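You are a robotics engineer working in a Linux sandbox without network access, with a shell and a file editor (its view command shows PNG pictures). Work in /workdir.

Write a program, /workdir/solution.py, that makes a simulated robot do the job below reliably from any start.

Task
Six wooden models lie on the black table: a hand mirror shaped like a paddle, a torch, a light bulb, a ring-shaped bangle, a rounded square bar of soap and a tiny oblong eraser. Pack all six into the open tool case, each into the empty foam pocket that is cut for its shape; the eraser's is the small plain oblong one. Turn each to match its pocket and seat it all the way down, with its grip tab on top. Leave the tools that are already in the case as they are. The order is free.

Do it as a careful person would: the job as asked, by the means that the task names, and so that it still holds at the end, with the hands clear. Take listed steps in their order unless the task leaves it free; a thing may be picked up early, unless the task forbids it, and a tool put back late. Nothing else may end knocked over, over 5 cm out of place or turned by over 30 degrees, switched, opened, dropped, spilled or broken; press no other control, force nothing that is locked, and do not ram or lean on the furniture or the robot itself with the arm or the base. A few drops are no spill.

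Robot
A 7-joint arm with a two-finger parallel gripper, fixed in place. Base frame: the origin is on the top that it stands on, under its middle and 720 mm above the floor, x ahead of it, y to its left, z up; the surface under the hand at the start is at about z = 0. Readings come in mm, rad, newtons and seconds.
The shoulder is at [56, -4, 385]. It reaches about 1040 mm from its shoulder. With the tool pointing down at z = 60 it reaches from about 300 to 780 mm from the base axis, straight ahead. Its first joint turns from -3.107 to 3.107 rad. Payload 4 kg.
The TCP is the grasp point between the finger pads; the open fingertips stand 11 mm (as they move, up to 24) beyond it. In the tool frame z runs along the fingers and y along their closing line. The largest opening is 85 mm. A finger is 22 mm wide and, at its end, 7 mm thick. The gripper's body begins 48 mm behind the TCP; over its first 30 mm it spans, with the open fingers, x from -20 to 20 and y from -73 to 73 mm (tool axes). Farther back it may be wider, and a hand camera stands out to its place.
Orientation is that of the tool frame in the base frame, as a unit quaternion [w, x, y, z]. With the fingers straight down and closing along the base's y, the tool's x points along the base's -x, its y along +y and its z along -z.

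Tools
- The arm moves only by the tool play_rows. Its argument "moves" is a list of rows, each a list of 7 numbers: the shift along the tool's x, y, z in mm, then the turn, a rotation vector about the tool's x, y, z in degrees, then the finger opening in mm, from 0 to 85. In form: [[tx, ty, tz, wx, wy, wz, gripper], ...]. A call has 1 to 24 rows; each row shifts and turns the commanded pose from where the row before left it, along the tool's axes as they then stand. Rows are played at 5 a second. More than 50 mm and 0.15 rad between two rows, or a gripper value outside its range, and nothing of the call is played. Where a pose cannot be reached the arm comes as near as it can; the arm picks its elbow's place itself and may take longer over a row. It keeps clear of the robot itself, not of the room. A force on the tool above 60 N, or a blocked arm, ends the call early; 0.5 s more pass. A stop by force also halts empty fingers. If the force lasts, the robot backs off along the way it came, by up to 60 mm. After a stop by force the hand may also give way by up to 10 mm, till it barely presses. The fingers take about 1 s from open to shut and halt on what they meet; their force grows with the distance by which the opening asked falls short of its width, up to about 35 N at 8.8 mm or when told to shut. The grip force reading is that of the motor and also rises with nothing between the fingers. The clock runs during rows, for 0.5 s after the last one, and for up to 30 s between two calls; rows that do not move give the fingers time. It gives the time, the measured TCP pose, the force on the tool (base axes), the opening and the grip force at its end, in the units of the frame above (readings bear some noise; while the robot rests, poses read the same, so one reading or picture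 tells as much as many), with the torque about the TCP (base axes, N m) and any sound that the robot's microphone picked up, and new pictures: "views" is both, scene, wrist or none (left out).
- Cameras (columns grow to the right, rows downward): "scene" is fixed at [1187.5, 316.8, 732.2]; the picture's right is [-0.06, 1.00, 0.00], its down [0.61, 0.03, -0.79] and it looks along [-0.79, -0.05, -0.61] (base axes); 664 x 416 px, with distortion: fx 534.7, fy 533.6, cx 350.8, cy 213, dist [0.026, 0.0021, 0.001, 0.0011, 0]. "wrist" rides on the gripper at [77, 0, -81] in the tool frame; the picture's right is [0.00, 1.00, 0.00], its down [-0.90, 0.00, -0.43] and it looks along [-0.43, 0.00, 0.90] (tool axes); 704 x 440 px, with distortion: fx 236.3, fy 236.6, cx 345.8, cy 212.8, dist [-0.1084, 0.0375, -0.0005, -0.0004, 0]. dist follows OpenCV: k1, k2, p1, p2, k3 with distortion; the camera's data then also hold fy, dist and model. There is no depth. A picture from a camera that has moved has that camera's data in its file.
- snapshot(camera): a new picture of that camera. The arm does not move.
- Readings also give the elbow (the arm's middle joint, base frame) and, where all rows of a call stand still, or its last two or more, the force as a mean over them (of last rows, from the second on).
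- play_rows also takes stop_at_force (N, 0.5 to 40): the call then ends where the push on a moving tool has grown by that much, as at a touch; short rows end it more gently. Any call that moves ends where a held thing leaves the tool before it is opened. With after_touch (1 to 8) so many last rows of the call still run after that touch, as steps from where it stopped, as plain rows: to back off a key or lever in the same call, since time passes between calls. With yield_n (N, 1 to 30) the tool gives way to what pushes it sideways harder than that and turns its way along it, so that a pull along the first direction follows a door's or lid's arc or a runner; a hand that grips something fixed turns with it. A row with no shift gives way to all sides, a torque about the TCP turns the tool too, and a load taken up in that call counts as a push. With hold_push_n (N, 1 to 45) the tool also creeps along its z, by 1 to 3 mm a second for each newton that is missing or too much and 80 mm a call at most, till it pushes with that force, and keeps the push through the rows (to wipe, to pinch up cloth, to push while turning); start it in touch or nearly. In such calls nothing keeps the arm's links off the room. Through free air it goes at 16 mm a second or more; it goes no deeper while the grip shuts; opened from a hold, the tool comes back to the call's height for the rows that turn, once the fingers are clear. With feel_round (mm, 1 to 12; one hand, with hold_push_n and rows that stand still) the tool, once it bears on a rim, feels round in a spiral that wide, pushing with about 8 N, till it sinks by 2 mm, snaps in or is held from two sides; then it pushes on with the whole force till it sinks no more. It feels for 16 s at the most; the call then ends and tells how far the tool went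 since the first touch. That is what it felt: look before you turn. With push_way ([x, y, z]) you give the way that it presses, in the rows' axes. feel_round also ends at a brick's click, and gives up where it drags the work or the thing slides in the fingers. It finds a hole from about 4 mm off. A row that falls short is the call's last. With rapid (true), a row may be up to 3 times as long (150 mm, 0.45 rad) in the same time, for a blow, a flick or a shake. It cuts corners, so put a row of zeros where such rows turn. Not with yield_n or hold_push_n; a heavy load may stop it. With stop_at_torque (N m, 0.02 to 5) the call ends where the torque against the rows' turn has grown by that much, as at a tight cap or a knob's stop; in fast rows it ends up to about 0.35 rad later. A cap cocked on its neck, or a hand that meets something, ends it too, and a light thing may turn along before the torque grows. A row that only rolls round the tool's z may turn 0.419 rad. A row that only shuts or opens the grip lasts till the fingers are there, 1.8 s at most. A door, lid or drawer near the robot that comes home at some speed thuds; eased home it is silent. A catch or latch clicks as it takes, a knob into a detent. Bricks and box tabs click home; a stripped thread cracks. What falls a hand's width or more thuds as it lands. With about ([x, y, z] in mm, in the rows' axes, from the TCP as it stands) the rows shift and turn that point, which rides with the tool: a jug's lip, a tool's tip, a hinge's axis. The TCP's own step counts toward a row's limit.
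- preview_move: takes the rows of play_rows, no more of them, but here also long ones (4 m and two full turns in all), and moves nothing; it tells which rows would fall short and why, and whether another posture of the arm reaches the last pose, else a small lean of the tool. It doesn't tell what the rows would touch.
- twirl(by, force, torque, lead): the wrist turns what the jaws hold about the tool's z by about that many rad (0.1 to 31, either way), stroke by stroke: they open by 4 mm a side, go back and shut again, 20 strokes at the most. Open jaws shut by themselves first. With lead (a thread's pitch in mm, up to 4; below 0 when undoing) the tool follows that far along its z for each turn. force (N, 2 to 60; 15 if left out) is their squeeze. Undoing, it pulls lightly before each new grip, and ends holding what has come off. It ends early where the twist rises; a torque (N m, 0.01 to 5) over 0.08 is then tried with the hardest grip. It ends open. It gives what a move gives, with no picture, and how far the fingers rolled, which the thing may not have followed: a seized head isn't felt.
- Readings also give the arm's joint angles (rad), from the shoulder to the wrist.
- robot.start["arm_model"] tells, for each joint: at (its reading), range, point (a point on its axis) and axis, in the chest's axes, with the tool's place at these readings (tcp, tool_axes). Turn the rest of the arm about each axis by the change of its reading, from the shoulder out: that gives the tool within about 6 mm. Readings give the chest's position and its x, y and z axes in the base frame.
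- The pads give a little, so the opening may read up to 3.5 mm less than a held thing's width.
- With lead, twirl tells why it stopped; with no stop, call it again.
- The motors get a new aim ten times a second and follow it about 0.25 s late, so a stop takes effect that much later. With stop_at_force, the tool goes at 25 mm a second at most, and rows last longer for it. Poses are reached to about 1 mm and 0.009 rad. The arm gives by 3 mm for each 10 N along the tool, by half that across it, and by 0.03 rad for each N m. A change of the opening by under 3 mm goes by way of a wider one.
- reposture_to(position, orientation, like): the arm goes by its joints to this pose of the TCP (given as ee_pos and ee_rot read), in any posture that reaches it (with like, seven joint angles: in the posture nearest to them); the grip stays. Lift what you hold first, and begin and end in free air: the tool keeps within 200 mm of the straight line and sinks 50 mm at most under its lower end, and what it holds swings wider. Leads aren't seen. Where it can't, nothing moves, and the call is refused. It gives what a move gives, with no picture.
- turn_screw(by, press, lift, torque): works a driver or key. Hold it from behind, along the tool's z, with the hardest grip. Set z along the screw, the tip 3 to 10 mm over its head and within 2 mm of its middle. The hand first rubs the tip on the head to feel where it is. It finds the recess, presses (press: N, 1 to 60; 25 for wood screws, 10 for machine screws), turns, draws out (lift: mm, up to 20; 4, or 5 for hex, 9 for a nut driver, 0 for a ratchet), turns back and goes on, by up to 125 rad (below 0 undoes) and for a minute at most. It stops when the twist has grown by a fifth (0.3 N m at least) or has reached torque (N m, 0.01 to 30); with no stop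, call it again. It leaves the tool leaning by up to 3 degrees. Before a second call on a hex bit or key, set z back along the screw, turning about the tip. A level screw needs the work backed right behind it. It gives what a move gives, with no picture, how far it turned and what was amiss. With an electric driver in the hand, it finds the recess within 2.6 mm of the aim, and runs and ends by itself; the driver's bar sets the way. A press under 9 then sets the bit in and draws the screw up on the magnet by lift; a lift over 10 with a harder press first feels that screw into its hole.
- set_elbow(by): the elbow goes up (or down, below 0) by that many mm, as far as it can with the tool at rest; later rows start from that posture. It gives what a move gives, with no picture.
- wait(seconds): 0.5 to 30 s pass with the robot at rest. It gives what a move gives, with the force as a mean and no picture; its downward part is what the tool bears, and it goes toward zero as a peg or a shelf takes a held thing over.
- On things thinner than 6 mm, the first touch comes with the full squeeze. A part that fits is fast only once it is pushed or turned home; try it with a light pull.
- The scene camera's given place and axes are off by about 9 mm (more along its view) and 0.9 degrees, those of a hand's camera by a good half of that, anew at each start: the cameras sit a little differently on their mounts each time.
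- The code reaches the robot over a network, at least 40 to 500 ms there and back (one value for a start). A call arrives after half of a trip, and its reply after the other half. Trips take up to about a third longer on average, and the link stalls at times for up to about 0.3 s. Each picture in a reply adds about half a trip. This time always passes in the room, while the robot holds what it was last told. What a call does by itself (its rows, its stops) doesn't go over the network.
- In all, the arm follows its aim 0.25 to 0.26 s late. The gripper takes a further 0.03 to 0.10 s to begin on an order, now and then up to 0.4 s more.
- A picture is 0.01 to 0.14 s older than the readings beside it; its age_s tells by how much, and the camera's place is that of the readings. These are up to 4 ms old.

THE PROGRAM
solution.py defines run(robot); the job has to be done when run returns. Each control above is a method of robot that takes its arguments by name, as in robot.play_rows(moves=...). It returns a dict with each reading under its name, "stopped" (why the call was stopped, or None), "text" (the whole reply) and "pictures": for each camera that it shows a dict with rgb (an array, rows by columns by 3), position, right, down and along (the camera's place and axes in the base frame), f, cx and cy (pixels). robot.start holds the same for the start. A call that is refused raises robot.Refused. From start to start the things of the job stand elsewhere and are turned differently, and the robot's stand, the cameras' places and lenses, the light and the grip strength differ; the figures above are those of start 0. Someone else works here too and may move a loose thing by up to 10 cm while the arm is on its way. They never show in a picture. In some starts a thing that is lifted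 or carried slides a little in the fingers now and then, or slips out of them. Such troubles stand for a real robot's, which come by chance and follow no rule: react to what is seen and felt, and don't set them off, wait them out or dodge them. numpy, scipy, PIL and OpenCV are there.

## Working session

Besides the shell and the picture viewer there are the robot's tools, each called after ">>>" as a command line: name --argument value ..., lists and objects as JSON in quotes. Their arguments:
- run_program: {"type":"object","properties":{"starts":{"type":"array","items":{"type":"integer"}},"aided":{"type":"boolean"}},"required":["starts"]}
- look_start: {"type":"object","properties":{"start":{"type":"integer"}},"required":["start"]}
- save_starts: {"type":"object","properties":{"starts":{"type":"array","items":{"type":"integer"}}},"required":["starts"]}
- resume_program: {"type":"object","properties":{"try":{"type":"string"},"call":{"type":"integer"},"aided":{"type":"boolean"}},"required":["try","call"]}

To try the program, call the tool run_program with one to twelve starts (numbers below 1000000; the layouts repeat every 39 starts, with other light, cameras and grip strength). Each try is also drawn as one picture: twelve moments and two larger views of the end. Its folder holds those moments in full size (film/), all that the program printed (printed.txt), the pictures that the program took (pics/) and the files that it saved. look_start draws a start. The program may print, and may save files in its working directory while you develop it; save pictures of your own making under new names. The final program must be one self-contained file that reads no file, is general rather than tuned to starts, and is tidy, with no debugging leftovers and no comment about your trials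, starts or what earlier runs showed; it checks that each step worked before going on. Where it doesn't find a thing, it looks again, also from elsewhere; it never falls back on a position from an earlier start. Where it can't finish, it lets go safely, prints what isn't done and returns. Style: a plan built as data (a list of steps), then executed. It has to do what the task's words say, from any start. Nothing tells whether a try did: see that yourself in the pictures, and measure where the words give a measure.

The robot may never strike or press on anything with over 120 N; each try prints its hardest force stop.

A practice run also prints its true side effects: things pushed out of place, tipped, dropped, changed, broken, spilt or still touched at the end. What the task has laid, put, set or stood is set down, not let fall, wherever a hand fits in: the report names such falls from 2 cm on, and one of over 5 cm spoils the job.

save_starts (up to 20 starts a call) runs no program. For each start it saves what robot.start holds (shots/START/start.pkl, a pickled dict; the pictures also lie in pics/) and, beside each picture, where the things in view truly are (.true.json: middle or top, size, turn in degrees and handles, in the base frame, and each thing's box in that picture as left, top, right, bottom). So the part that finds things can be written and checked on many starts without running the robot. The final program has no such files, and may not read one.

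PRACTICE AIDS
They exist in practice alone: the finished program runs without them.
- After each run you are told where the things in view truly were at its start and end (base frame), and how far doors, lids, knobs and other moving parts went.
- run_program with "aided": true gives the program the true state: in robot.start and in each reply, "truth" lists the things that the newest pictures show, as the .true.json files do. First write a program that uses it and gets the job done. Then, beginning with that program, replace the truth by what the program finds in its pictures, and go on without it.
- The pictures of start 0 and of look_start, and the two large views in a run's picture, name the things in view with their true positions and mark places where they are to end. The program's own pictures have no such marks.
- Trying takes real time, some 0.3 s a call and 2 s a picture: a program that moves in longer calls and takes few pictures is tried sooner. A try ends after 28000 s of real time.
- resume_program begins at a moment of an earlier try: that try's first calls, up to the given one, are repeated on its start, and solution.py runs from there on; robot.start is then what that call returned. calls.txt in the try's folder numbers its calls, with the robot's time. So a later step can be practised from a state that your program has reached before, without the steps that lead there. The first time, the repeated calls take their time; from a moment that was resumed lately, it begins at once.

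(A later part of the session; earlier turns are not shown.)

```bash
cd /workdir/dev; cat src/a_head.py src/b_shapes.py
```

```text
"""Pack six wooden models into the foam pockets of a tool case.

Lengths are in mm and angles in rad. A pose is a 4 x 4 matrix. The case's frame has its origin
on the table below the foam, x along the hinge and y from the lid towards the latches.
"""
import itertools
from contextlib import suppress
from copy import copy
from dataclasses import dataclass, replace
from functools import cache, cached_property, partial

import cv2
import numpy as np
from numpy.linalg import inv as inverse
from scipy.sparse.csgraph import dijkstra
from scipy.spatial import ConvexHull
from scipy.spatial.transform import Rotation


class Setback(Exception):
    """A step did not work."""


class DeadEnd(Setback):
    """A step cannot work as things stand."""


# ---------------------------------------------------------------------------------- geometry

def pose(shift=(0, 0, 0), turn=(0, 0, 0)):
    """The pose with this origin and this rotation vector or matrix."""
    result = np.eye(4)
    result[:3, :3] = turn if np.ndim(turn) == 2 else cv2.Rodrigues(np.array(turn, float))[0]
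    result[:3, 3] = shift
    return result


def flat_pose(x, y, yaw, z=0.0):
    return pose((x, y, z), (0, 0, yaw))


def apply(frame, points):
    return np.asarray(points, float) @ frame[:3, :3].T + frame[:3, 3]


def carry(frames, points):
    """The same points in each of many frames."""
    return points @ frames[:, :3, :3].transpose(0, 2, 1) + frames[:, None, :3, 3]


def shifted(frame, shift):
    return pose(shift) @ frame


def raised(frame, height):
    return shifted(frame, (0, 0, height))


def turned_about(point, turn):
    """The motion that turns by this rotation vector about a point."""
    return pose(point, turn) @ pose(-np.asarray(point))


def turn_vector(matrix):
    return Rotation.from_matrix(matrix[..., :3, :3]).as_rotvec()


def turn_onto(a, b):
    """The rotation vector that takes one direction to another."""
    return Rotation.align_vectors([b], [a])[0].as_rotvec()


def yaw_of(frame):
    return np.arctan2(frame[1, 0], frame[0, 0])


def tilt_of(frame):
    return np.arccos(np.clip(frame[2, 2], -1, 1))


def length(vectors):
    return np.linalg.norm(vectors, axis=-1)


def unit(vectors):
    vectors = np.asarray(vectors, float)
    return vectors / np.maximum(length(vectors), 1e-9)[..., None]


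def difference(a, b):
    """Distance and angle between two poses."""
    return length(a[:3, 3] - b[:3, 3]), length(turn_vector(inverse(a) @ b))


def box_distance(points, low, high):
    """Signed distance from an axis-aligned box."""
    outside = np.array([np.maximum(low[k] - points[..., k], points[..., k] - high[k]) for k in range(3)])
    return np.sqrt((np.maximum(outside, 0) ** 2).sum(0)) + np.minimum(outside.max(0), 0)


def rod_distance(points, a, b, radius):
    a, along = np.asarray(a, float), np.subtract(b, a)
    share = np.clip((points - a) @ along / (along @ along), 0, 1)
    return length(points - a - share[..., None] * along) - radius


TOOL_DOWN = pose(turn=(0, np.pi, 0))


# ------------------------------------------------------------- shapes of the models and foam

def arc(x, y, radii, first=0, last=360, count=25):
    angles = np.radians(np.linspace(first, last, count))
    return np.column_stack([np.cos(angles), np.sin(angles)]) * radii + (x, y)


def oblong(x0, x1, y0, y1, radius):
    """A rectangle with round corners, anticlockwise."""
    x0, x1, y0, y1 = x0 + radius, x1 - radius, y0 + radius, y1 - radius
    corners = [(x1, y1), (x0, y1), (x0, y0), (x1, y0)]
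    return np.vstack([arc(x, y, radius, 90 * k, 90 * k + 90, 5) for k, (x, y) in enumerate(corners)])


def both_sides(half):
    """An outline from its half with positive y, listed towards negative x."""
    half = np.array(half, float)
    return np.vstack([half, half[::-1] * (1, -1)])


def prism(outline, *heights):
    return np.array([(x, y, z) for z in heights for x, y in outline], float)


def block(low, high):
    return np.array(list(itertools.product(*zip(low, high))), float)


def slab(x0, x1, half_width, radius, height, bevel):
    """A plate with round corners, its edges bevelled by this inset and rise."""
    inset, rise = bevel
    inner = oblong(x0 + inset, x1 - inset, inset - half_width, half_width - inset, radius - inset)
    outer = oblong(x0, x1, -half_width, half_width, radius)
    return np.vstack([prism(outer, rise, height - rise), prism(inner, 0, height)])


def turned(*profile):
    """A solid round the x axis, from pairs of x and radius."""
    return np.array([(x, y, z) for x, radius in profile for y, z in arc(0, 0, radius)[:-1]])


@dataclass(eq=False)
class Shape:
    """A model, standing on z = 0 with its tab up and along x."""
    name: str
    body: list                  # convex parts, as their corners
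    tab: np.ndarray             # pose of the middle of the tab's top
    tab_size: tuple             # length, thickness, height
    centre: tuple               # of its weight
    pinches: list               # middle, direction and width of each place where the body can be gripped
    pocket: np.ndarray          # outline of its pocket
    seat: np.ndarray            # its pose in the case when packed
    symmetry: int = 1           # in how many turns it fits the pocket
    axle: np.ndarray = None     # frame whose x is the axis on which it can roll
    rolls: tuple = ()           # turns about that axis at which it comes to rest, at last on its tab

    @cached_property
    def parts(self):
        long, thick, high = self.tab_size
        return [*self.body, apply(self.tab, block((-long / 2, -thick / 2, -high), (long / 2, thick / 2, 0)))]

    @cached_property
    def corners(self):
        return np.vstack(self.parts)

    @cached_property
    def radius(self):
        return length(self.corners - self.centre).max()

    @cached_property
    def boxes(self):
        """A few boxes that hold all of it."""
        parts = self.parts if len(self.body) < 5 else [np.vstack(self.body), self.parts[-1]]
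        return [(part.min(0), part.max(0)) for part in parts]

    @cached_property
    def cloud(self):
        """Points spread through its boxes."""
        return np.array([point for low, high in self.boxes for point in itertools.product(
            *(np.linspace(a, b, 2 + int((b - a) / 30)) for a, b in zip(low, high)))])

    @cached_property
    def seats(self):
        return [self.seat @ flat_pose(0, 0, 2 * np.pi * k / self.symmetry) for k in range(self.symmetry)]

    def on_table(self, turn):
        """Its pose when it is turned like this and touches the table, its centre over the origin."""
        frame = pose(turn=turn)
        x, y, _ = apply(frame, self.centre)
        return shifted(frame, (-x, -y, -apply(frame, self.corners)[:, 2].min()))

    @cached_property
    def rests(self):
        """The poses in which it can lie on the table, upright first."""
        if self.axle is not None:
            turns = [side * roll * self.axle[:3, 0] for roll in self.rolls for side in (1, -1)]
        else:
            planes = ConvexHull(self.corners - self.centre).equations
            normals, heights = planes[:, :3], -planes[:, 3]
            stable = (((normals * heights[:, None]) @ normals.T - heights).max(1) < 0.01) & (heights < 60)
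            downs = [(0, 0, -1)]
            for down in normals[stable][np.argsort(heights[stable])]:
                if np.dot(downs, down).max() < 0.9:
                    downs.append(down)
            turns = sorted((turn_onto(down, downs[0]) for down in downs[1:]), key=length)
        return [flat_pose(-self.centre[0], -self.centre[1], 0), *map(self.on_table, turns)]

    def at_rest(self, frame):
        """A tipped model's pose, set right on the table if it all but lies on a face or on its tab."""
        ups = [frame[:3, :3] @ rest[2, :3] for rest in self.rests[1 if self.axle is None else -2:]]
        turn, (x, y, z) = turn_onto(max(ups, key=lambda up: up[2]), (0, 0, 1)), apply(frame, self.centre)
        resting = shifted(self.on_table((pose(turn=turn) @ frame)[:3, :3]), (x, y, 0))
        return resting if length(turn) < 0.15 and abs(apply(resting, self.centre)[2] - z) < 3.5 else frame

    @cached_property
    def tilts(self):
        """The poses on an edge from which it settles upright by itself, the flattest first."""
        def height(turn):
            return apply(self.on_table(turn), self.centre)[2]

        turns = [tilt * axis for tilt in (0.25, 0.5, 0.75, 0.9, 1.1) for axis in prism(arc(0, 0, 1, 0, 270, 4), 0)]
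        return [self.on_table(turn) for turn in turns if self.axle is None
                and height(turn) < min(self.centre[2] + 35, height(turn + 0.15 * unit(turn)) - 0.3)]

    def distance(self, points):
        """Distance from its boxes."""
        return np.min([box_distance(points, *box) for box in self.boxes], axis=0)

    @cached_property
    def planes(self):
        return [np.unique(ConvexHull(part).equations.round(4), axis=0).T for part in self.parts]

    def close_distance(self, points):
        """Distance from the planes of its faces."""
        return np.min([(points @ faces[:3] + faces[3]).max(-1) for faces in self.planes], axis=0)


def pinches_round(axle, x, width):
    return [(apply(axle, (x, 0, 0)), axle[:3, 1:3] @ way, width) for way in arc(0, 0, 1, 0, 170, 18)]


def mirror_shape():
    body = [slab(-10.6, 129.7, 52.1, 18.4, 13, (1.8, 2.1)), slab(-129.8, 0, 9.2, 5, 12.7, (1.8, 2.1))]
    pocket = both_sides([*arc(112, 34, 21, 0, 90, 6), *arc(8, 34, 21, 90, 180, 6), (-13, 12),
                         *arc(-125, 4, 8, 90, 180, 4)])
    pinches = [((-32, 0, 6.4), (0, 1, 0), 18.4), *(((43, y, 6.5), (0, 0, 1), 13) for y in (-43, 43))]
    return Shape("mirror", body, tab=pose((42.8, 0, 35.4)), tab_size=(44, 7, 19.7), centre=(43, 0, 7),
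                 pinches=pinches, pocket=pocket, seat=flat_pose(-6, -96.8, 0, 189))


def torch_shape():
    axle = pose((0, 0, 22.7), (0, -0.065, 0))
    body = [apply(axle, turned((x, radius), (98.8, radius)))
            for x, radius in ((-97.6, 15.5), (50.1, 19.2), (63.7, 22.9), (77.5, 26.5))]
    pocket = both_sides([(102, 29.4), (73, 29.4), (43, 19.8), (-102, 19.8)])
    return Shape("torch", body, tab=axle @ pose((-11.1, 0, 33.8)), tab_size=(49.6, 7, 20), centre=(18, 0, 24),
                 pinches=pinches_round(axle, 31, 33), pocket=pocket, seat=flat_pose(142, 155.6, np.pi, 173),
                 axle=axle, rolls=(0.35, 1.4, 2.05))


def bulb_shape():
    axle = pose((-16.4, 0, 27.9), (0, 0.266, 0))
    body = [turned(*arc(0, 0, 28, 180, 60, 10), (25.1, 17.5)), turned((25.1, 17.5), (37.6, 12.8)),
            turned((37.6, 12.8), (55.2, 12.4), (61.7, 4))]
    pocket = both_sides([(47.5, 13), (44, 15.5), (20, 16.5), (12, 20), *arc(-17, 0, 31, 55, 180, 10)])
    return Shape("bulb", [apply(axle, part) for part in body], tab=pose((-4.3, 0, 72.5), (0, 0.231, 0)),
                 tab_size=(26, 7.5, 20), centre=(-9, 0, 27), pinches=pinches_round(axle, 0, 56), pocket=pocket,
                 seat=flat_pose(71, 79, np.radians(-128), 165), axle=axle, rolls=(0.5, 1, 1.5, 2))


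def bangle_shape():
    outer, inner = arc(0.2, 1.7, (33.9, 37.9)), arc(0.2, 1.7, (25.6, 29))
    body = [prism([*outer[k:k + 2], *inner[k:k + 2]], 0, 11.6) for k in range(len(outer) - 1)]
    body.append(prism(oblong(-13.8, 13.8, -39.3, -29, 3), 0, 11.6))
    pocket = np.array([*arc(0, 1.5, (36.7, 41), -62, 242), (-17, -39), (-13, -42.5), (13, -42.5), (17, -39)])
    pinches = [((*(a + b) / 2, 5.8), unit((*(a - b), 0)), length(a - b))
               for a, b in [(outer[0], outer[12]), *zip(outer[:13:3], inner[:13:3])]]
    return Shape("bangle", body, tab=pose((0, -32.4, 31)), tab_size=(11.5, 7.3, 18.7), centre=(0, -2, 7),
                 pinches=pinches, pocket=pocket, seat=flat_pose(-14, -2.1, np.radians(60), 191))


def soap_shape():
    return Shape("soap", [slab(-30.8, 30.8, 30.8, 17, 21.6, (4, 5.5))], tab=pose((0, 0, 38.8)),
                 tab_size=(35.6, 7, 19.9), centre=(0, 0, 12),
                 pinches=[((0, 0, 10.8), way, 61.6) for way in ((1, 0, 0), (0, 1, 0))],
                 pocket=oblong(-34, 34, -34, 34, 21), seat=flat_pose(80, -0.9, 0, 185), symmetry=4)


def eraser_shape():
    return Shape("eraser", [slab(-12.1, 12.1, 20, 4.7, 9.8, (2.5, 2.1))], tab=pose((0, 0, 30.9)),
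                 tab_size=(22, 5.3, 21.1), centre=(0, 0, 8),
                 pinches=[((0, 0, 5), (1, 0, 0), 24.2), ((0, 0, 5), (0, 1, 0), 40)],
                 pocket=oblong(-20, 20, -31.7, 31.7, 8), seat=flat_pose(-96, -46.9, 0, 193), symmetry=2)


SHAPES = [bulb_shape(), torch_shape(), mirror_shape(), soap_shape(), bangle_shape(), eraser_shape()]
FOAM_TOP = 209
FOAM = oblong(-314.5, 340.5, -221, 254, 1)
OTHER_POCKETS = [
    oblong(-235, -137.3, -137.6, -120.1, 4),
    oblong(-118.8, -40.4, -136.2, -120.5, 4),
    np.array([(-194.4, -5.6), (-64.8, -5.6), (-64.8, 37.4), (-96, 37.4), (-96, 54.6), (-163.2, 54.6),
              (-163.2, 37.4), (-194.4, 37.4)]),
    np.array([*arc(146.2, 105.3, 23.2, -57, 237, 15), *arc(146.2, -35, 24.5, 121, 243, 8), (140.5, -53),
              (140.5, -32), (151.9, -32), (151.9, -53), *arc(146.2, -35, 24.5, -63, 59, 8)]),
]
PACKED_TOOLS = [
    oblong(-241, -146, -74, -12, 5),
    oblong(-117, -15, 135, 175, 1),
    np.array([(-228, 148), (-117, 142), (-117, 168), (-228, 162)]),
    np.array([*arc(-211, 80.5, 32.5, 30, 330, 15), *arc(-12, 82.5, 34, 208, 335, 8), (-18, 69), (-26, 82.5),
              (-18, 96), *arc(-12, 82.5, 34, 25, 152, 8)]),
    np.array([(186.5, 116), (186.5, -85), (177, -105), (144, -103), (149, -121), (171, -133), (203, -138),
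              (251, -136), (251, -101), (212, -107), (212, 116)]),
    np.array([(237, 100), (237, -40), (246, -66), (257, -40), (257, 100)]),
]


def pocket_outline(shape):
    return apply(shape.seat, prism(shape.pocket, 0))[:, :2]
```

```bash
cd /workdir/dev; cat src/f_job.py | head -420
```

```text
# --------------------------------------------------------------------------------- the robot

class Arm:
    """Drives the robot and keeps its latest reading."""

    STILL = [0.0] * 6

    def __init__(self, robot):
        self.robot, self.reading = robot, robot.start
        self.aim, self.opening = self.tool, 85      # what the tool and the fingers were last told
        self.kinematics = Kinematics(robot.start)
        self.given_mount = inverse(self.tool) @ picture_pose(robot.start["pictures"]["wrist"])
        self.camera = Camera(self.given_mount)

    @property
    def tool(self):
        return tool_pose(self.reading)

    @property
    def joints(self):
        return np.array(self.reading["joint angles"])

    @property
    def gap(self):
        return self.reading["finger_gap"]

    def note(self, reading):
        self.reading = reading
        if reading["stopped"]:
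            self.aim = self.tool
        return not reading["stopped"]

    def play(self, rows, **options):
        """Plays rows with the fingers as last told; True if nothing stopped them."""
        moves = [[*map(float, row), float(self.opening)] for row in rows]
        return self.note(self.robot.play_rows(moves=moves, **options))

    def set_fingers(self, opening):
        if opening != self.opening:
            self.opening = min(opening, 85)
            self.play([self.STILL] * 2)

    def glide(self, target, step=8, **options):
        """Moves the tool straight to a pose, by this many mm a row; True if nothing stopped it."""
        way, self.aim = inverse(self.aim) @ target, target
        shift, turn = way[:3, 3], turn_vector(way)
        count = 1 + int(max(length(shift), 150 * length(turn)) / step)
        track = [pose(share * shift, share * turn) for share in np.linspace(0, 1, count + 1)]
        moves = [inverse(a) @ b for a, b in itertools.pairwise(track)]
        rows = [[*move[:3, 3], *np.degrees(turn_vector(move))] for move in moves] + [self.STILL]
        return all(self.play(rows[k:k + 24], **options) for k in range(0, len(rows), 24))

    def swing(self, joints, halvings=2):
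        """Goes a short way by the joints, in parts if the robot refuses the whole; True if nothing stopped it."""
        tool = self.kinematics.forward(joints[None])[0][0]
        orientation = np.roll(Rotation.from_matrix(tool[:3, :3]).as_quat(), 1)
        try:
            reading = self.robot.reposture_to(position=tool[:3, 3].tolist(), orientation=orientation.tolist(),
                                              like=joints.tolist())
        except self.robot.Refused:
            if not halvings:
                return self.glide(tool, 15)
            return all(self.swing(goal, halvings - 1) for goal in ((self.joints + joints) / 2, joints))
        self.aim = tool
        return self.note(reading)

    def wrist_view(self):
        self.play([self.STILL], views="wrist")
        picture = self.reading["pictures"]["wrist"]
        carrier = pose(self.reading["ee_pos"], picture_pose(picture)[:3, :3] @ self.given_mount[:3, :3].T)
        return View(picture, self.camera, carrier, self.gap)

    def scene_view(self):
        picture = self.robot.snapshot(camera="scene")["pictures"]["scene"]
        return View(picture, Camera(np.eye(4)), picture_pose(picture))


# ----------------------------------------------------------------------------------- the job

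# Places to look at, in the case's frame.
FOAM_MIDDLE = (20, 40, FOAM_TOP)
TABLE_SPOTS = [(60, 560, 0), (-40, 430, 0), (-250, 580, 0), (-470, 330, 0)]
OUTER_SPOTS = [(-520, 650, 0), (-500, 120, 0), (-200, 780, 0), (180, 760, 0), (240, 380, 0), (-200, 330, 0)]
NUDGES = [(0, 0), (0, 0), (2, 0), (-2, 0), (0, 2), (0, -2)]


class Job:
    """The steps of the job. Each raises Setback if it has not worked."""

    def __init__(self, robot):
        self.arm = Arm(robot)
        self.planner = Planner(self.arm.kinematics)
        self.room = self.load = self.transfer = self.way_back = None
        self.close_views = []
        self.lost_at = {}
        self.failed = {shape: [] for shape in SHAPES}

    # Moving and looking

    def travel(self, goals, replans=3):
        """Goes to the first of these postures to which there is a clear route."""
        routes = (self.planner.route(self.room, self.arm.joints, goal, self.arm.gap, self.load) for goal in goals)
        route = next((route for route in routes if route is not None), None)
        if route is None:
            raise Setback("the arm finds no clear way")
        for start, end in itertools.pairwise(route):
            for joints in np.linspace(start, end, 2 + int(np.abs(end - start).max() / 0.8))[1:]:
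                self.check_move(self.arm.swing(joints))
                if replans and np.abs(self.arm.joints - joints).max() > 0.25:
                    return self.travel(goals, replans - 1)

    def check_move(self, finished):
        if self.load and self.arm.gap < min(1.0, self.transfer.grip.width - 4):
            shape, self.load = self.load.shape, None
            self.lost_at[shape] = self.arm.tool[:3, 3]
            raise Setback("it slipped out of the fingers")
        if not finished:
            raise Setback(f"the arm was stopped ({self.arm.reading['stopped']})")

    def look(self, point, distance, slants, earlier=(), margin=25):
        """The earlier views and, for each slant from the vertical, a new one of the point."""
        views = list(earlier)
        for slant in slants:
            self.travel(self.planner.viewpoints(self.room, self.arm.joints, self.arm.camera.mount, point,
                                                distance, slant, views, margin)[:60:5])
            views.append(self.arm.wrist_view())
        return views

    def take_stock(self, views, level, wanted, worst_lie):
        """Finds the wanted models in the views, and others that have plainly left their places."""
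        for shape, frame in self.room.models.items():
            if shape not in wanted and not level and frame[2, 3] < 100:
                fit = judge(views, partial(shape_edges, shape), frame, self.room)
                if fit.seen > 0.8 and fit.score < 0.3:
                    wanted = [*wanted, shape]
        found = find_models(wanted, views, self.room, level, worst_lie)
        self.room.models.update(found)
        return found

    def missing(self):
        return [shape for shape in SHAPES if shape not in self.room.models]

    def unpacked(self):
        return [shape for shape in SHAPES if not (self.room and self.room.is_seated(shape))]

    # Finding the case and the models

    def spot_case(self):
        """Finds the case roughly, in the fixed camera's picture or else in the hand's."""
        for take_view in (self.arm.scene_view, self.arm.wrist_view):
            view = take_view()
            case, match = spot_case(view, flat_pose(400, 0, 0), 850, np.radians(np.arange(0, 360, 5)), 8)
            if match > 0.35:
                case = fit_case([view], case, (20, 20, 0.1, 1e-3, 1e-3, 0.05), (10, 8, 5), SHAPES).frame
                self.room = Room(case, doubt=30)
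                return
        raise Setback("the case is not in sight")

    def free_arm(self):
        """Draws the arm away from anything that it stands close to."""
        self.arm.set_fingers(85)
        self.check_move(self.arm.swing(self.planner.way_out(self.room, self.arm.joints)))

    def measure_case(self):
        """Measures the case from several sides, and with it the hand camera's mount and colour cast."""
        views = self.look(apply(self.room.case, FOAM_MIDDLE), 380, [0.25], margin=40)
        case, match = spot_case(views[0], self.room.case, 100, np.radians(np.arange(-6, 7, 1.5)), 4)
        if match < 0.35:
            raise Setback("the hand's camera does not find the case")
        self.room = Room(case)
        views = self.look(apply(self.room.case, FOAM_MIDDLE), 290, [0.55, 0.15, 0.55], views, margin=40)
        foam = apply(self.room.case, grid((-300, 195), (330, 240), 10, FOAM_TOP))
        red, _, blue = np.median(np.vstack([sample(view.rgb, view.project(foam))[view.shows(foam)]
                                            for view in views]), 0)
        self.arm.camera.blue_gain = red / blue
        for view in views:
            view.develop()
        for reaches in ((16, 14, 12, 10, 8), (8, 6, 6, 4), (4, 3, 2, 2)):
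            fit = fit_case(views, self.room.case, (10, 10, 5, 0.01, 0.01, 0.05), reaches, self.unpacked(),
                           mount_spread=(5, 5, 6, 0.01, 0.01, 0.01))
            self.room.case = fit.frame
        if fit.score < GOOD_FIT:
            self.arm.camera.mount = self.arm.given_mount
            raise Setback("the pockets do not match the pictures")

    def survey_table(self):
        views = []
        for count, spot in enumerate(TABLE_SPOTS + OUTER_SPOTS, 1):
            views += self.look(apply(self.room.table, spot), 430, [0.3], views[-1:])[-1:]
            if count >= len(TABLE_SPOTS) and count % 2 == 0:
                self.take_stock(views, 0, self.missing(), UPRIGHT)
                self.take_stock(views, 0, self.missing(), TIPPED)
                if not self.missing():
                    return

    def search(self, shape):
        """Looks for a model that is not where it was: near there first, then everywhere."""
        points = list(apply(self.room.case, [*TABLE_SPOTS, FOAM_MIDDLE, *OUTER_SPOTS]))
        if shape in self.lost_at:
            last = self.lost_at[shape]
            points = [last, *sorted(points, key=lambda point: length((point - last)[:2]))]
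        for point in points:
            if shape in self.room.models:
                return
            self.arm.set_fingers(85)
            level = self.room.level_under(point)
            with suppress(Setback):
                self.take_stock(self.look((*point[:2], level), 370, [0.25, 0.5]), level, [shape], ASKEW)
        if shape not in self.room.models:
            raise DeadEnd("it is nowhere to be seen")

    def inspect(self, shape):
        """Measures a model from close by."""
        point = self.lost_at[shape] = apply(self.room.models[shape], shape.centre)
        self.arm.set_fingers(85)
        self.close_views = []
        for slants in ([0.5, 0.6], [0.3]):
            self.close_views = self.look(point, 185 + 0.4 * shape.radius, slants, self.close_views)
            found = self.take_stock(self.close_views, self.room.level_under(point), [shape], ASKEW)
            if shape in found and tilt_of(found[shape]) < 0.15:
                return
        if shape not in found:
            del self.room.models[shape]
            raise Setback("it is no longer where it was")

    # Moving one model

    def choose_grip(self, shape):
        if self.room.is_covered(shape):
            raise DeadEnd("another model lies over its pocket")
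        self.transfer = next(filter(None, self.planner.transfers(self.room, shape, self.failed[shape])), None)
        if not self.transfer:
            self.draw_out(shape)
            raise Setback("it had to be drawn into the open first")
        self.failed[shape].append(self.transfer.grip)       # till it has served

    def draw_out(self, shape):
        """Draws a model that cannot be gripped along with the shut fingers."""
        ready, tool, way = next(self.planner.drags(self.room, shape), [None] * 3)
        if ready is None:
            raise DeadEnd("it cannot be reached")
        self.arm.set_fingers(0)
        self.travel([ready])
        self.arm.glide(tool, 4, stop_at_force=15)
        self.arm.glide(shifted(self.arm.aim, way), 4, stop_at_force=12)
        self.room.models[shape] = shifted(self.room.models[shape], (self.arm.tool - tool)[:3, 3] * (1, 1, 0))
        self.check_move(self.arm.glide(self.arm.aim @ STANDOFF, stop_at_force=15))

    def approach(self, shape):
        """Brings the open fingers in front of the model and sees that it is still there."""
        self.arm.set_fingers(self.transfer.grip.opening)
        self.travel([self.transfer.ready])
        views = [view.clear_of(self.room.without(shape)) for view in (self.arm.wrist_view(), *self.close_views)]
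        frame = self.room.models[shape]
        fit = fit_model(shape, views[:1], frame, self.room, SLIDING)
        away = length(apply(fit.frame, shape.centre) - apply(frame, shape.centre))
        if fit.seen > 0.2 and (fit.score < 0.4 or away > 5 and fit.score > GOOD_FIT):
            raise Setback("it has been moved")
        self.room.models[shape] = fit_model(shape, views, frame, self.room).frame

    def grasp(self, shape):
        grip = self.transfer.grip
        target = self.room.models[shape] @ grip.reach
        self.check_move(self.arm.glide(target, 5, stop_at_force=12) or difference(self.arm.tool, target)[0] < 4)
        miss = (inverse(target) @ self.arm.tool)[:3, 3] * (1, 0, 1)
        self.arm.set_fingers(0)
        if not max(grip.width - 6, 1) < self.arm.gap < grip.width + 4:
            width = self.arm.gap
            self.arm.set_fingers(grip.opening)
            raise Setback(f"the fingers shut to {width:.0f} mm instead of {grip.width:.0f} mm")
        self.load = Load(shape, grip.hold @ pose(miss), grip.hold @ pose(miss))

    def lift(self, shape):
        tool, shifts = self.arm.tool, self.transfer.escape
        below = shifted(self.room.models.pop(shape), shifts[-1] * (1, 1, 0))
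        self.way_back = None
        for shift in shifts if shifts[-1][:2].any() else shifts[-1:]:
            self.check_move(self.arm.glide(shifted(tool, shift)))
        below = below @ self.transfer.grip.reach @ inverse(self.transfer.grip.hold)
        self.way_back = replace(self.transfer, goal=inverse(self.room.case) @ below, hover=self.arm.joints)
        self.measure_load()
        if difference(self.load.hold, self.transfer.grip.hold)[0] > 7:
            raise Setback("it has slid in the fingers")

    def measure_load(self):
        """Sees how the model sits in the fingers; returns the rest of the view."""
        view, load = self.arm.wrist_view(), self.load
        self.check_move(True)
        fit, slid = fit_held_model(load.shape, view.clear_of(self.room), view.carrier @ inverse(load.settled),
                                   self.room)
        load.hold = inverse(fit.frame) @ view.carrier
        if slid:
            load.settled = load.hold
        view.free &= ~view.cover(load.shape.parts, fit.frame)
        return view

    def carry(self, shape):
        self.travel([self.transfer.hover])

    def tool_over_goal(self, height):
        return raised(self.room.case @ self.transfer.goal @ self.load.hold, height)

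    def track_case(self, views):
        """Corrects the case's pose by the pockets that these views show."""
        fit = fit_case(views, self.room.case, (1, 1, 0.2, 5e-4, 5e-4, 0.003), (6, 4, 3), self.unpacked())
        if fit.score < 0.4 and fit.seen > 0.1:
            case, _ = spot_case(views[0], self.room.case, 110, np.radians(np.arange(-21, 22, 1.5)), 4)
            fit = fit_case(views, case, (8, 8, 0.2, 5e-4, 5e-4, 0.03), (12, 8, 6, 4, 3), self.unpacked())
        if fit.score > GOOD_FIT:
            self.room.move_case(fit.frame)

    def align(self, height):
        """Brings the model this high over its goal, measuring it and the pockets in the same pictures."""
        views = []
        for _ in range(3):
            views.append(self.measure_load())
            if self.transfer.goal[2, 3] > 100:
                self.track_case(views)
            target = self.tool_over_goal(height)
            close = np.less(difference(self.arm.tool, target), (3, 0.04)).all()
            self.arm.glide(target, 5, stop_at_force=8)
            self.check_move(True)
            if close:
                return

    def lower(self, nudge):
        """Lowers the model till it stands; returns how far that is above its goal."""
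        seated = shifted(self.tool_over_goal(0), self.room.case[:3, :2] @ nudge)
        if any(nudge):
            self.arm.glide(raised(seated, self.arm.aim[2, 3] - seated[2, 3]))
        if self.arm.glide(raised(seated, 8), 2, stop_at_force=5):
            self.arm.glide(raised(seated, -12), 1, stop_at_force=5)
        self.check_move(True)
        return self.arm.tool[2, 3] - seated[2, 3]

    def set_down(self, shape):
        """Sets the model down, afresh if it stops short; well inside its pocket it needs no third try."""
        depth = rise_over(shape, self.transfer.goal) - HOVER
        for count, nudge in enumerate(NUDGES):
            self.align(depth + 8)
            if self.lower(nudge) < (max(0.55 * depth, 10) if count else 5.5):
                return
            rise = self.tool_over_goal(depth + 12)[2, 3] - self.arm.aim[2, 3]
            self.check_move(self.arm.glide(raised(self.arm.aim, max(rise, 5))))
        raise Setback("it does not go all the way down")

    def release(self, shape):
        """Opens the fingers and draws them up along their pads."""
        frame = self.room.models[shape] = self.arm.tool @ inverse(self.load.hold)
        self.load = None
        self.arm.set_fingers(self.transfer.grip.width + 14)
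        closing = self.arm.tool[:3, 1]
        upward = unit((0, 0, 1) - closing[2] * closing)
        self.check_move(self.arm.glide(shifted(self.arm.tool, rise_over(shape, frame) * upward)))

    def confirm(self, shape):
        """Sees from two sides how the model has come to lie."""
        frame = self.room.models[shape]
        self.failed[shape].clear()
        if frame[2, 3] > 100:
            self.arm.set_fingers(85)
            views = self.look(apply(frame, shape.centre), 200, [0.5], [self.arm.wrist_view()])
            fit = fit_model(shape, [view.clear_of(self.room.without(shape)) for view in views], frame, self.room)
            self.room.models[shape] = fit.frame
            if fit.score < GOOD_FIT:
                self.lost_at[shape] = self.room.models.pop(shape)[:3, 3]
            if not self.room.is_seated(shape):
                raise Setback("it is not all the way down in its pocket")

    def recover(self):
        """After a setback: sets down what is held, if possible where it came from, and backs away."""
        if self.load and self.way_back:
            self.transfer, self.way_back = self.way_back, None
            with suppress(Setback):
                self.check_move(self.arm.glide(raised(self.arm.aim, 30), stop_at_force=10))
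                self.carry(self.load.shape)
        if self.load:
            drop = self.arm.tool[2, 3] - self.room.level_under(self.arm.tool[:3, 3])
            self.arm.glide(raised(self.arm.aim, -drop), 2, stop_at_force=5)
            self.release(self.load.shape)
        elif self.room and self.room.clearance(self.arm.tool[None], hand_balls(85))[0] < 10:
            ways_out = np.array([self.arm.aim @ STANDOFF, raised(self.arm.aim, 55), self.arm.aim])
            self.arm.glide(ways_out[self.room.clearance(ways_out, hand_balls(85)).argmax()], stop_at_force=10)

    # Finishing

    def review(self):
        """Looks over the case; a model that is not as it was left counts as unpacked again."""
        self.arm.set_fingers(85)
        views = self.look(apply(self.room.case, FOAM_MIDDLE), 300, [0.15, 0.45])
        for shape in set(SHAPES) - set(self.unpacked()):
            fit = fit_model(shape, views, self.room.models[shape], self.room)
            if fit.score < GOOD_FIT or np.greater(difference(fit.frame, self.room.models[shape]), (6, 0.15)).any():
                with suppress(Setback):
                    self.confirm(shape)

    def withdraw(self):
        self.look(apply(self.room.case, (0, 200, FOAM_TOP)), 380, [0.2], margin=60)


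# ---------------------------------------------------------------------------------- the plan

@dataclass
class Task:
    name: str
    steps: list
    shape: Shape = None         # the model that the steps pack
    attempts: int = 3
    essential: bool = False     # nothing can follow if it fails


MOVE_MODEL = [Job.search, Job.inspect, Job.choose_grip, Job.approach, Job.grasp, Job.lift, Job.carry,
              Job.set_down, Job.release, Job.confirm]
PACKING = [Task(f"pack the {shape.name}", MOVE_MODEL, shape, attempts=16) for shape in SHAPES]
PLAN = [
    Task("find the case", [Job.spot_case, Job.free_arm, Job.measure_case], essential=True),
    Task("survey the table", [Job.survey_table]),
    *PACKING,
    Task("check the case", [Job.review]),
```

```bash
cd /workdir/dev; sed -n 420,460p src/f_job.py; cat src/e_plan.py
```

```text
    Task("check the case", [Job.review]),
    *PACKING,                   # whatever is still not in its pocket
    Task("withdraw", [Job.withdraw]),
]


def perform(job, task):
    """Goes through a task's steps, afresh after each setback; True once it is done."""
    subject = [task.shape] if task.shape else []
    for _ in range(task.attempts):
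        try:
            for step in task.steps:
                if task.shape and step is not Job.confirm and job.room.is_seated(task.shape):
                    return True
                step(job, *subject)
            if not task.shape or job.room.is_seated(task.shape):
                return True
        except Exception as setback:
            print(f"{task.name}: {setback}")
            with suppress(Exception):
                job.recover()
            if isinstance(setback, DeadEnd) and task.shape:
                break
    return False


def run(robot):
    job = Job(robot)
    for task in PLAN:
        if not perform(job, task) and task.essential:
            break
    left = [shape.name for shape in job.unpacked()]
    print(f"Not packed: {', '.join(left)}." if left else "All six models are in their pockets.")

# ---------------------------------------------------------------------------------- planning

STANDOFF = pose((0, 0, -55))    # from a grip back to where the hand takes its last look
HOVER = 45                      # height of a carried model over the foam or table before it is lowered


@dataclass(eq=False)
class Grip:
    hold: np.ndarray            # the tool's pose in the model's frame once the fingers are shut
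    reach: np.ndarray           # the same before that; it differs where shutting turns the model
    width: float
    opening: float
    cost: float
    packs: bool = False         # whether it is true and deep enough to seat the model with
    firm: bool = True           # whether it is deep enough to turn the model over with


@dataclass
class Transfer:
    """How a model gets from where it lies to its pocket, or to a better place on the table."""
    grip: Grip
    ready: np.ndarray           # posture before the grip
    escape: list                # shifts that lift the model clear
    goal: np.ndarray            # the model's pose at the end, in the case's frame
    hover: np.ndarray           # posture over the goal


def tab_grips(shape):
    """Grips across and along the tab, leaning about the closing line."""
    long, thick, _ = shape.tab_size
    full = min(14.5, (shape.seat @ shape.tab)[2, 3] - FOAM_TOP - 1.5)
    overhang = shape.centre[0] - shape.tab[0, 3]
    balance = np.clip(overhang, min(11 - long / 2, 0), max(long / 2 - 11, 0))
    kinds = [(full, 0), (8, 0), (full, 0.3), (full, -0.3), (full, 0.6), (full, -0.6)]
    for quarter, lean, (depth, twist) in itertools.product(range(4), np.radians(np.arange(-60, 61, 5)), kinds):
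        lengthwise, sunk = quarter % 2, depth - 11 * abs(np.sin(lean))
        if sunk < 2 or lengthwise and twist:
            continue
        width, along = (long, 0) if lengthwise else (thick, balance)
        middle = shape.tab @ flat_pose(along, 0, quarter * np.pi / 2) @ TOOL_DOWN
        hold = (middle @ pose((0, 0, 0.7 * sunk), (0, lean, 0))
                @ pose((0, 0, 0.3 * sunk / np.cos(lean) - fingertip(width))))
        lever = 0 if lengthwise else abs(overhang - balance)
        cost = (1.2 * lengthwise + 0.09 * lever + (1.5 if lean > 0 else 3) * lean ** 2 + 4 * abs(twist)
                + 0.5 * (full - depth))
        # A model that hangs off the side of the pads may swing, which a leaning hand's camera cannot see.
        packs = (depth, twist) == kinds[0] and -0.62 < lean < (0.2 if lever > 8 else 1.1)
        yield Grip(hold, turned_about(middle[:3, 3], (0, 0, twist)) @ hold, width, width + 26 + 25 * abs(twist),
                   cost, packs)


def body_grips(shape):
    """Grips from all round on the body and the ends of the tab, for a model that does not stand upright."""
    depths, pitch = ((7, 2), 5) if shape.axle is None else ((7,), 15)
    ends = [(apply(shape.tab, (0, 0, -below)), shape.tab[:3, 0], shape.tab_size[0]) for below in (0, 5)]
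    for (middle, way, width), depth, lean in [*itertools.product(shape.pinches, depths, range(0, 360, pitch)),
                                              *itertools.product(ends, (3, 0.5), range(0, 360, 5))]:
        for side in (0, np.pi):
            hold = (pose(middle, turn_onto((0, 1, 0), way)) @ pose(turn=(0, np.radians(lean), 0))
                    @ pose((0, 0, depth - fingertip(width)), (0, 0, side)))
            yield Grip(hold, hold, width, width + 14, 6.5 - 0.3 * depth, firm=depth > 1)


def rough_grips(shape, frame):
    """Level grips across the middle of a model as it lies, whatever its faces are like there."""
    probes = np.array(list(itertools.product((-12, 0, 12), np.arange(-46, 47, 2), np.arange(0, -36, -5))))
    middle = apply(frame, shape.centre)
    height = middle[2] - apply(frame, shape.corners)[:, 2].min()
    for yaw, lean in np.radians(list(itertools.product(range(0, 360, 15), (-45, -30, -15, 0, 15, 30, 45, 55, 65)))):
        back = max((2.5 + 11 * abs(np.sin(lean)) - height), -2)
        tips = inverse(frame) @ pose(middle + (0, 0, back), (0, 0, yaw)) @ pose(turn=(0, np.pi + lean, 0))
        inside = probes[shape.close_distance(apply(tips, probes)) < 0.5, 1]
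        if len(inside) and 8 < (width := np.ptp(inside) + 1) < 72:
            hold = tips @ pose((0, (inside.min() + inside.max()) / 2, -fingertip(width)))
            yield Grip(hold, hold, width, width + 12, 6 + 0.05 * width)


def touches(shape, frame, way):
    """Tool poses in which shut fingers take a model along this way, and their costs.

    At best the fingertips stand behind a part of it; else they press lightly on its top.
    """
    def space(tools):
        return (shape.close_distance(carry(inverse(frame) @ tools, balls[:, :3])) - balls[:, 3]).min(1)

    corners, balls, step = apply(frame, shape.corners), hand_balls(0), 8 * unit(way)
    low, high = corners.min(0), corners.max(0)
    spots = np.vstack([grid(low - 9, high + 9, 3, z) for z in np.arange(low[2] + 7, high[2] + 7, 3)])
    now, later = (shape.close_distance(apply(inverse(frame), spots + shift)) for shift in (0, step - (0, 0, 5)))
    spots = np.random.default_rng(0).permutation(spots[(now > 5) & (now < 8) & (later < now - 4)])[:50]
    leans = [(0, lean, 0) for lean in (-35, 0, 30, 50, 65, 75)] + [(lean, 0, 0) for lean in (-55, 55)]
    turns = np.array([flat_pose(0, 0, yaw) @ pose(turn=lean) @ TOOL_DOWN
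                      @ pose((7 * np.sign(lean[1]), 4 * np.sign(lean[0]), 4 - fingertip(0)))
                      for yaw in np.radians(np.arange(0, 360, 30)) for lean in np.radians(leans)])
    spots = np.repeat(spots, len(turns), 0)
    tools = np.array([shifted(turn, spot) for spot, turn in zip(spots, itertools.cycle(turns))])
    before, after = space(tools), space(shifted(tools, step))
    good = (before > 0.5) & ((after < -2) | (space(raised(tools, -5)) < before - 4))
    tools[:, 2, 3] -= (before + 4) * (after > -2)
    costs = 0.1 * length(np.cross(spots - apply(frame, shape.centre), unit(way))) + 0.6 * (after - before)
    return tools[good], costs[good]


@cache
def grips_on(shape):
    """All grips in which only the pads touch the model."""
    def fits(grip):
        balls = hand_balls(grip.width + 3)
        return (shape.close_distance(apply(grip.hold, balls[:, :3])) > balls[:, 3] - 1.5).all()

    return list(filter(fits, [*tab_grips(shape), *body_grips(shape)]))


def clears_table(frame, grip, margin):
    """Whether the hand, open or shut, stays above the table with this grip on a model that lies so."""
    up = (frame @ grip.hold)[2]
    return up[2] < -0.2 and all((balls[:, :3] @ up[:3] + up[3] - balls[:, 3]).min() > margin
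                                for balls in map(hand_balls, (grip.width, grip.opening)))


@cache
def stages(shape):
    """The poses in which a model can be let go on the table, best first.

    Each comes with the grips that suit it, and those among them that lead on to a better pose.
    """
    steady = [rest for rest in shape.rests if apply(rest, shape.centre)[2] < shape.centre[2] + 22]
    result, useful = [], {grip: 0 for grip in grips_on(shape) if grip.packs}
    for frame in [steady[0], *shape.tilts, *steady[1:]]:
        grips = [grip for grip in grips_on(shape) if grip.firm and clears_table(frame, grip, 3.5)]
        stays = any(frame is rest for rest in steady)
        onward = {grip: cost for grip, cost in useful.items() if stays and clears_table(frame, grip, 1)}
        if onward or not stays:
            result.append((frame, set(grips), onward))
            useful = dict.fromkeys(grips, 3 * tilt_of(frame)) | useful
    return result


def rise_over(shape, frame):
    """How far a model is lifted from where it lies or is to lie."""
    lowest = apply(frame, shape.corners)[:, 2].min()
    return HOVER + (max(FOAM_TOP - lowest, 0) if lowest > 100 else 0)


class Planner:
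    """Chooses postures, routes, viewpoints and grips."""

    JOINT_WEIGHTS = np.array([1, 1, 0.8, 0.8, 0.6, 0.6, 0.4])

    def __init__(self, kinematics):
        self.kinematics = kinematics

    def effort(self, a, b):
        return length((a - b) * self.JOINT_WEIGHTS)

    def route(self, room, start, goal, gap, load=None):
        """Postures from start to goal, such that even moves of the joints between them hit nothing."""
        nodes = np.vstack([start, goal, self.waypoints(start, goal)])
        ends, at_ends = self.margins(room, nodes[:2], gap, load)

        def free(joints):
            # A tight place at either end may be left and entered, on a way that widens.
            places, margins = self.margins(room, joints, gap, load)
            away = length(places[:, None] - ends)[..., None]
            wanted = np.minimum((at_ends - (2, 6, 0.2, 25) + (0.08, 0.4, 0, 0) * away).min(1), (22, 95, 0.8, 220))
            return (margins > wanted).all(1)

        nodes = np.vstack([nodes[:2], nodes[2:][free(nodes[2:])]])
        stops = self.kinematics.forward(nodes)[0][:, :3, 3] * (1, 1, 2) * bool(load)    # a load stays low and near
        costs, checked = self.effort(nodes[:, None], nodes) + length(stops[:, None] - stops) / 500 + 0.2, set()
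        while len(checked) < 400:
            totals, following = dijkstra(costs, indices=1, return_predecessors=True)
            if np.isinf(totals[0]):
                break
            path = [0]
            while path[-1] != 1:
                path.append(following[path[-1]])
            for a, b in set(itertools.pairwise(path)) - checked:
                checked.add((a, b))
                if not free(np.linspace(nodes[a], nodes[b], 7 + int(self.effort(nodes[a], nodes[b]) / 0.03))).all():
                    costs[a, b] = costs[b, a] = np.inf
                    costs[[a, b]] += 0.002 * len(checked)       # so that other waypoints get their turn
                    break
            else:
                return nodes[path]
        return None

    def way_out(self, room, joints):
        """A posture with room to spare, on the way along which the clearance grows fastest."""
        steps = 0.04 * unit(list(itertools.product(*[(0, 1, -1)] * 4, *[(0,)] * 3)))
        for _ in range(12):
            clearance = self.margins(room, joints + steps, 85, None)[1][:, 0]
            if clearance[0] < 25:
                joints = joints + steps[clearance.argmax()]
        return joints

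    def waypoints(self, start, goal):
        """Postures above and beside the direct way."""
        seeds = np.linspace(start, goal, 4)
        tools = self.kinematics.forward(seeds)[0]
        targets = np.array([shifted(tool, (x, y, z)) for tool in tools
                            for x, y in ((0, 0), (90, 0), (-90, 0), (0, 90), (0, -90))
                            for z in (tools[[0, -1], 2, 3].max() - tool[2, 3], 40, 130, 250, 380)])
        joints, _ = self.kinematics.follow(np.repeat(seeds, len(targets) // len(seeds), 0), targets)
        reared = [seeds - angle * np.eye(7)[1] for angle in (0.15, 0.35, 0.6)]
        high = [seeds * (1, 0, 0, 0, 1, 1, 1) + (0, q2, 0, q4, 0, 0, 0) for q2, q4 in ((0.3, 1.3), (-0.1, 1.5))]
        # With the upper arm erect, the elbow can change sides while the hand stays where it is.
        bearings = np.linspace(*np.arctan2(tools[[0, -1], 1, 3], tools[[0, -1], 0, 3]), len(seeds))
        erect = [(seed[0], 0, seed[0] - bearing, q4, 0, 1.5, seed[6])
                 for seed, bearing in zip(seeds, bearings) for q4 in (1.3, 1.6)]
        joints = np.vstack([joints, *reared, *high, erect])
        return joints[self.kinematics.slack(joints) > 0.02]

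    def margins(self, room, joints, gap, load):
        """The tool's places, each with its clearance and height, and how level and far from an edge a load is."""
        tools, balls = self.kinematics.forward(joints)[0], hand_balls(gap, load)
        clearance = np.minimum(room.clearance(tools, balls), self.kinematics.link_clearance(joints, room))
        height = (carry(tools, balls[:, :3])[..., 2] - balls[:, 3]).min(1)
        level = inside = np.ones(len(tools))
        if load:
            level, inside = tools[:, 2, :3] @ load.hold[2, :3], room.from_edges(tools[:, :3, 3])
        return tools[:, :3, 3], np.column_stack([clearance, height, level, inside])

    def viewpoints(self, room, joints, mount, point, distance, slant, earlier, margin):
        """Postures that show a point from about this distance and slant, unlike earlier views; best first."""
        sight = np.array([-np.sin(0.2), 0, np.cos(0.2)])
        turns = Rotation.from_euler("ZYX", list(itertools.product(
            np.radians(np.arange(0, 360, 22.5)), np.pi + np.array([-0.4, -0.1, 0.2, 0.5, 0.8, 1.05]),
            (-0.5, 0, 0.5)))).as_matrix()
        tools = np.array([pose(point - turn @ (mount[:3, 3] + distance * sight), turn) for turn in turns])
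        tools = tools[room.clearance(tools, hand_balls(85)) > margin]
        rays = tools[:, :3, :3] @ sight
        around = point + prism(arc(0, 0, distance / 5, count=7), 0)
        costs = (3 * np.abs(np.arccos(np.clip(-rays[:, 2], -1, 1)) - slant)
                 + 6 * room.hides(carry(tools, mount[None, :3, 3]), around).mean(1))
        for view in earlier:
            costs += 2.5 * np.exp(-(length(rays - unit(point - view.eye[:3, 3])) / 0.55) ** 2)
            costs += 1.2 * np.exp(-length(tools[:, :3, 1] - view.carrier[:3, 1]) ** 2)
        postures, index = self.kinematics.postures(tools)
        costs = costs[index] + self.kinematics.strain(postures) + 0.5 * self.effort(postures, joints)
        clear = self.kinematics.link_clearance(postures, room) > margin
        return postures[clear][np.argsort(costs[clear])]

    def stances(self, room, tools, backs, gaps, origins=None):
        """For each tool pose, the best posture at the pose from which the hand glides in, and its cost.

        With origins, the cost includes the way from these postures.
        """
        costs, best = np.full(len(tools), np.inf), np.zeros((len(tools), 7))
        clear = np.zeros(len(tools), bool)
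        for gap in set(gaps):
            same = np.equal(gaps, gap)
            clear[same] = np.minimum(*(room.clearance(frames[same], hand_balls(gap))
                                       for frames in (tools, backs))) > 0
        outer, index = self.kinematics.postures(backs[clear])
        index = np.flatnonzero(clear)[index]
        inner, good = self.kinematics.follow(outer, tools[index])
        links = np.minimum(*(self.kinematics.link_clearance(joints, room) for joints in (inner, outer)))
        good &= (self.kinematics.slack(inner) > 0.03) & (links > 8)
        values = (np.maximum(self.kinematics.strain(inner), self.kinematics.strain(outer))
                  + 1.5 * ramp(links, 50, 8) ** 2 + 2 * ramp(room.clearance(tools, HAND_BALLS), 20, 0)[index] ** 2)
        if origins is not None:
            values += 0.6 * self.effort(origins[index], outer)
        for k in np.flatnonzero(good):
            if values[k] < costs[index[k]]:
                costs[index[k]], best[index[k]] = values[k], outer[k]
        return costs, best

    def picks(self, room, frame, grips):
        tools = frame @ np.array([grip.reach for grip in grips])
        costs, postures = self.stances(room, tools, tools @ STANDOFF, [grip.opening for grip in grips])
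        return costs + [grip.cost for grip in grips], postures

    def places(self, room, shape, goal, grips, origins=None):
        tools = room.case @ goal @ np.array([grip.hold for grip in grips])
        gaps = [grip.width + 14 for grip in grips]
        return self.stances(room, tools, raised(tools, rise_over(shape, goal)), gaps, origins)

    def escape(self, room, shape, frame, grip, posture):
        """Shifts that lift a gripped model, out from under the case if need be, and the posture after them."""
        tool, load = frame @ grip.reach, Load(shape, grip.hold)
        balls = hand_balls(grip.width, load)
        ways = prism(arc(0, 0, 1, count=13)[:-1], 0) @ room.case[:3, :3].T
        for span in (0, 25, 50, 80, 120, 170):
            options = []
            for way in span * ways[:12 if span else 1]:
                shifts = [np.array([0, 0, 12]), way + (0, 0, 12), way + (0, 0, rise_over(shape, frame))]
                track = np.vstack([np.linspace(a, b, 6) for a, b in itertools.pairwise(shifts)])
                tools = np.array([shifted(tool, shift) for shift in track])
                clearance = room.clearance(tools, balls)
                overhead = room.from_things(apply(tool, load.points) + way + (0, 0, 140)).min()
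                if overhead < 12 or clearance.min() < min(clearance[0], 6) - 1:
                    continue
                joints, reached = self.kinematics.follow(np.tile(posture, (len(tools), 1)), tools, 8)
                if (reached.all() and self.kinematics.slack(joints).min() > 0
                        and self.kinematics.link_clearance(joints, room).min() > 8):
                    options.append((min(overhead, 30) + clearance.mean(), shifts, joints[-1]))
            if options:
                return max(options, key=lambda option: option[0])[1:]
        return None, None

    def transfer(self, room, shape, frame, picks, goals):
        """The easiest way, if there is one, from a pick to a goal; both come with their costs."""
        if not picks:
            return None
        costs, readies, grips = zip(*picks)
        options = []
        for goal, goal_cost in goals:
            more, hovers = self.places(room, shape, goal, grips, np.array(readies))
            options += [(cost, grip, ready, goal, hover)
                        for cost, grip, ready, hover in zip(more + costs + goal_cost, grips, readies, hovers)
                        if np.isfinite(cost)]
        for _, grip, ready, goal, hover in sorted(options, key=lambda option: option[0])[:12]:
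            shifts, lifted = self.escape(room, shape, frame, grip, ready)
            if shifts and self.route(room, lifted, hover, grip.width, Load(shape, grip.hold)) is not None:
                return Transfer(grip, ready, shifts, goal, hover)
        return None

    def awkwardness(self, room, shape, spots):
        """A cost for places on the table: far from the arm's easy reach, hemmed in or near an edge."""
        space = np.minimum(*(room.from_things(spots + (0, 0, z)) for z in (10, 60)))
        return (np.abs(length(spots[:, :2] - self.kinematics.shoulder[:2]) - 540)
                - 2 * np.minimum(space, shape.radius + 70) - 2 * np.minimum(room.from_edges(spots), 280))

    def free_places(self, room, shape, frame, stage):
        """Clear places on the table, the handiest first, each as the poses in which the model fits there."""
        spots = apply(room.table, grid((-520, 400), (220, 740), 40, 0).reshape(-1, 3))
        costs = self.awkwardness(room, shape, spots) + 0.3 * length(spots - frame[:3, 3])
        tried = []
        for spot in spots[np.argsort(costs)]:
            if all(length(spot - other) > 90 for other in tried):
                tried.append(spot)
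                goals = np.array([pose(spot, (0, 0, yaw)) @ stage for yaw in np.radians(np.arange(0, 360, 30))])
                clear = room.from_things(carry(goals, shape.cloud)).min(1) > 30
                if clear.any():
                    yield inverse(room.case) @ goals[clear]

    def staging(self, room, shape, frame, picks, stage, onward):
        """A transfer to a place on the table where the onward grips, given with their costs, are in reach."""
        grips = sorted(onward, key=lambda grip: onward[grip] + grip.cost)[:24]
        later = [onward[grip] for grip in grips]
        for goals in itertools.islice(self.free_places(room, shape, frame, stage), 6 if picks else 0):
            costs = [(self.picks(room, room.case @ goal, grips)[0] + later).min() if grips else 0 for goal in goals]
            if found := self.transfer(room, shape, frame, picks[:40], zip(goals, costs)):
                return found
        return None

    def possible_picks(self, room, frame, grips, failed):
        """Cost, posture and grip for the grips in reach, best first; a kind that keeps failing comes last."""
        def doubt(grip):
            alike = sum(np.trace(other.hold[:3, :3].T @ grip.hold[:3, :3]) > 1 + 2 * np.cos(0.5) for other in failed)
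            return 3 * max(alike - 1, 0)

        grips = [grip for grip in grips if clears_table(frame, grip, 0.5)]
        picks = zip(*self.picks(room, frame, grips), grips) if grips else ()
        return sorted(((cost + doubt(grip), ready, grip) for cost, ready, grip in picks if np.isfinite(cost)),
                      key=lambda pick: pick[0])

    def transfers(self, room, shape, failed=()):
        """Straight to the pocket where one grip serves both ends; else to the table, as upright as can be."""
        frame, room = room.models[shape], room.without(shape)
        picks = self.possible_picks(room, frame, grips_on(shape), failed)
        yield self.transfer(room, shape, frame, [pick for pick in picks if pick[2].packs],
                            [(seat, 0) for seat in shape.seats])
        for stage, suited, onward in stages(shape):
            if stage is shape.rests[0]:
                to_seat = np.min([self.places(room, shape, seat, onward)[0] for seat in shape.seats], axis=0)
                onward = dict(zip(onward, to_seat))
            yield self.staging(room, shape, frame, [pick for pick in picks if pick[2] in suited], stage, onward)
        picks += self.possible_picks(room, frame, rough_grips(shape, frame), failed)
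        yield self.staging(room, shape, frame, picks, shape.on_table(frame[:3, :3]), {})

    def drags(self, room, shape):
        """Posture, tool pose and shift with which shut fingers can draw a model to a handier place."""
        frame, room = room.models[shape], room.without(shape)
        middle, cloud = apply(frame, shape.centre) * (1, 1, 0), apply(frame, shape.cloud)
        ways = prism(arc(0, 0, 70, count=17)[:-1], 0) @ room.table[:3, :3].T
        for way in ways[np.argsort(self.awkwardness(room, shape, middle + ways))[:8]]:
            space = room.from_things(np.linspace(cloud, cloud + way, 6)).min(1)
            tools, costs = touches(shape, frame, way)
            if len(tools) and space.min() > min(space[0], 10) - 6:
                (before, readies), (after, _) = (self.stances(room, ends, ends @ STANDOFF, [0] * len(tools))
                                                 for ends in (tools, shifted(tools, way)))
                costs = costs + before + after
                if np.isfinite(costs.min()):
                    yield readies[costs.argmin()], tools[costs.argmin()], way
```

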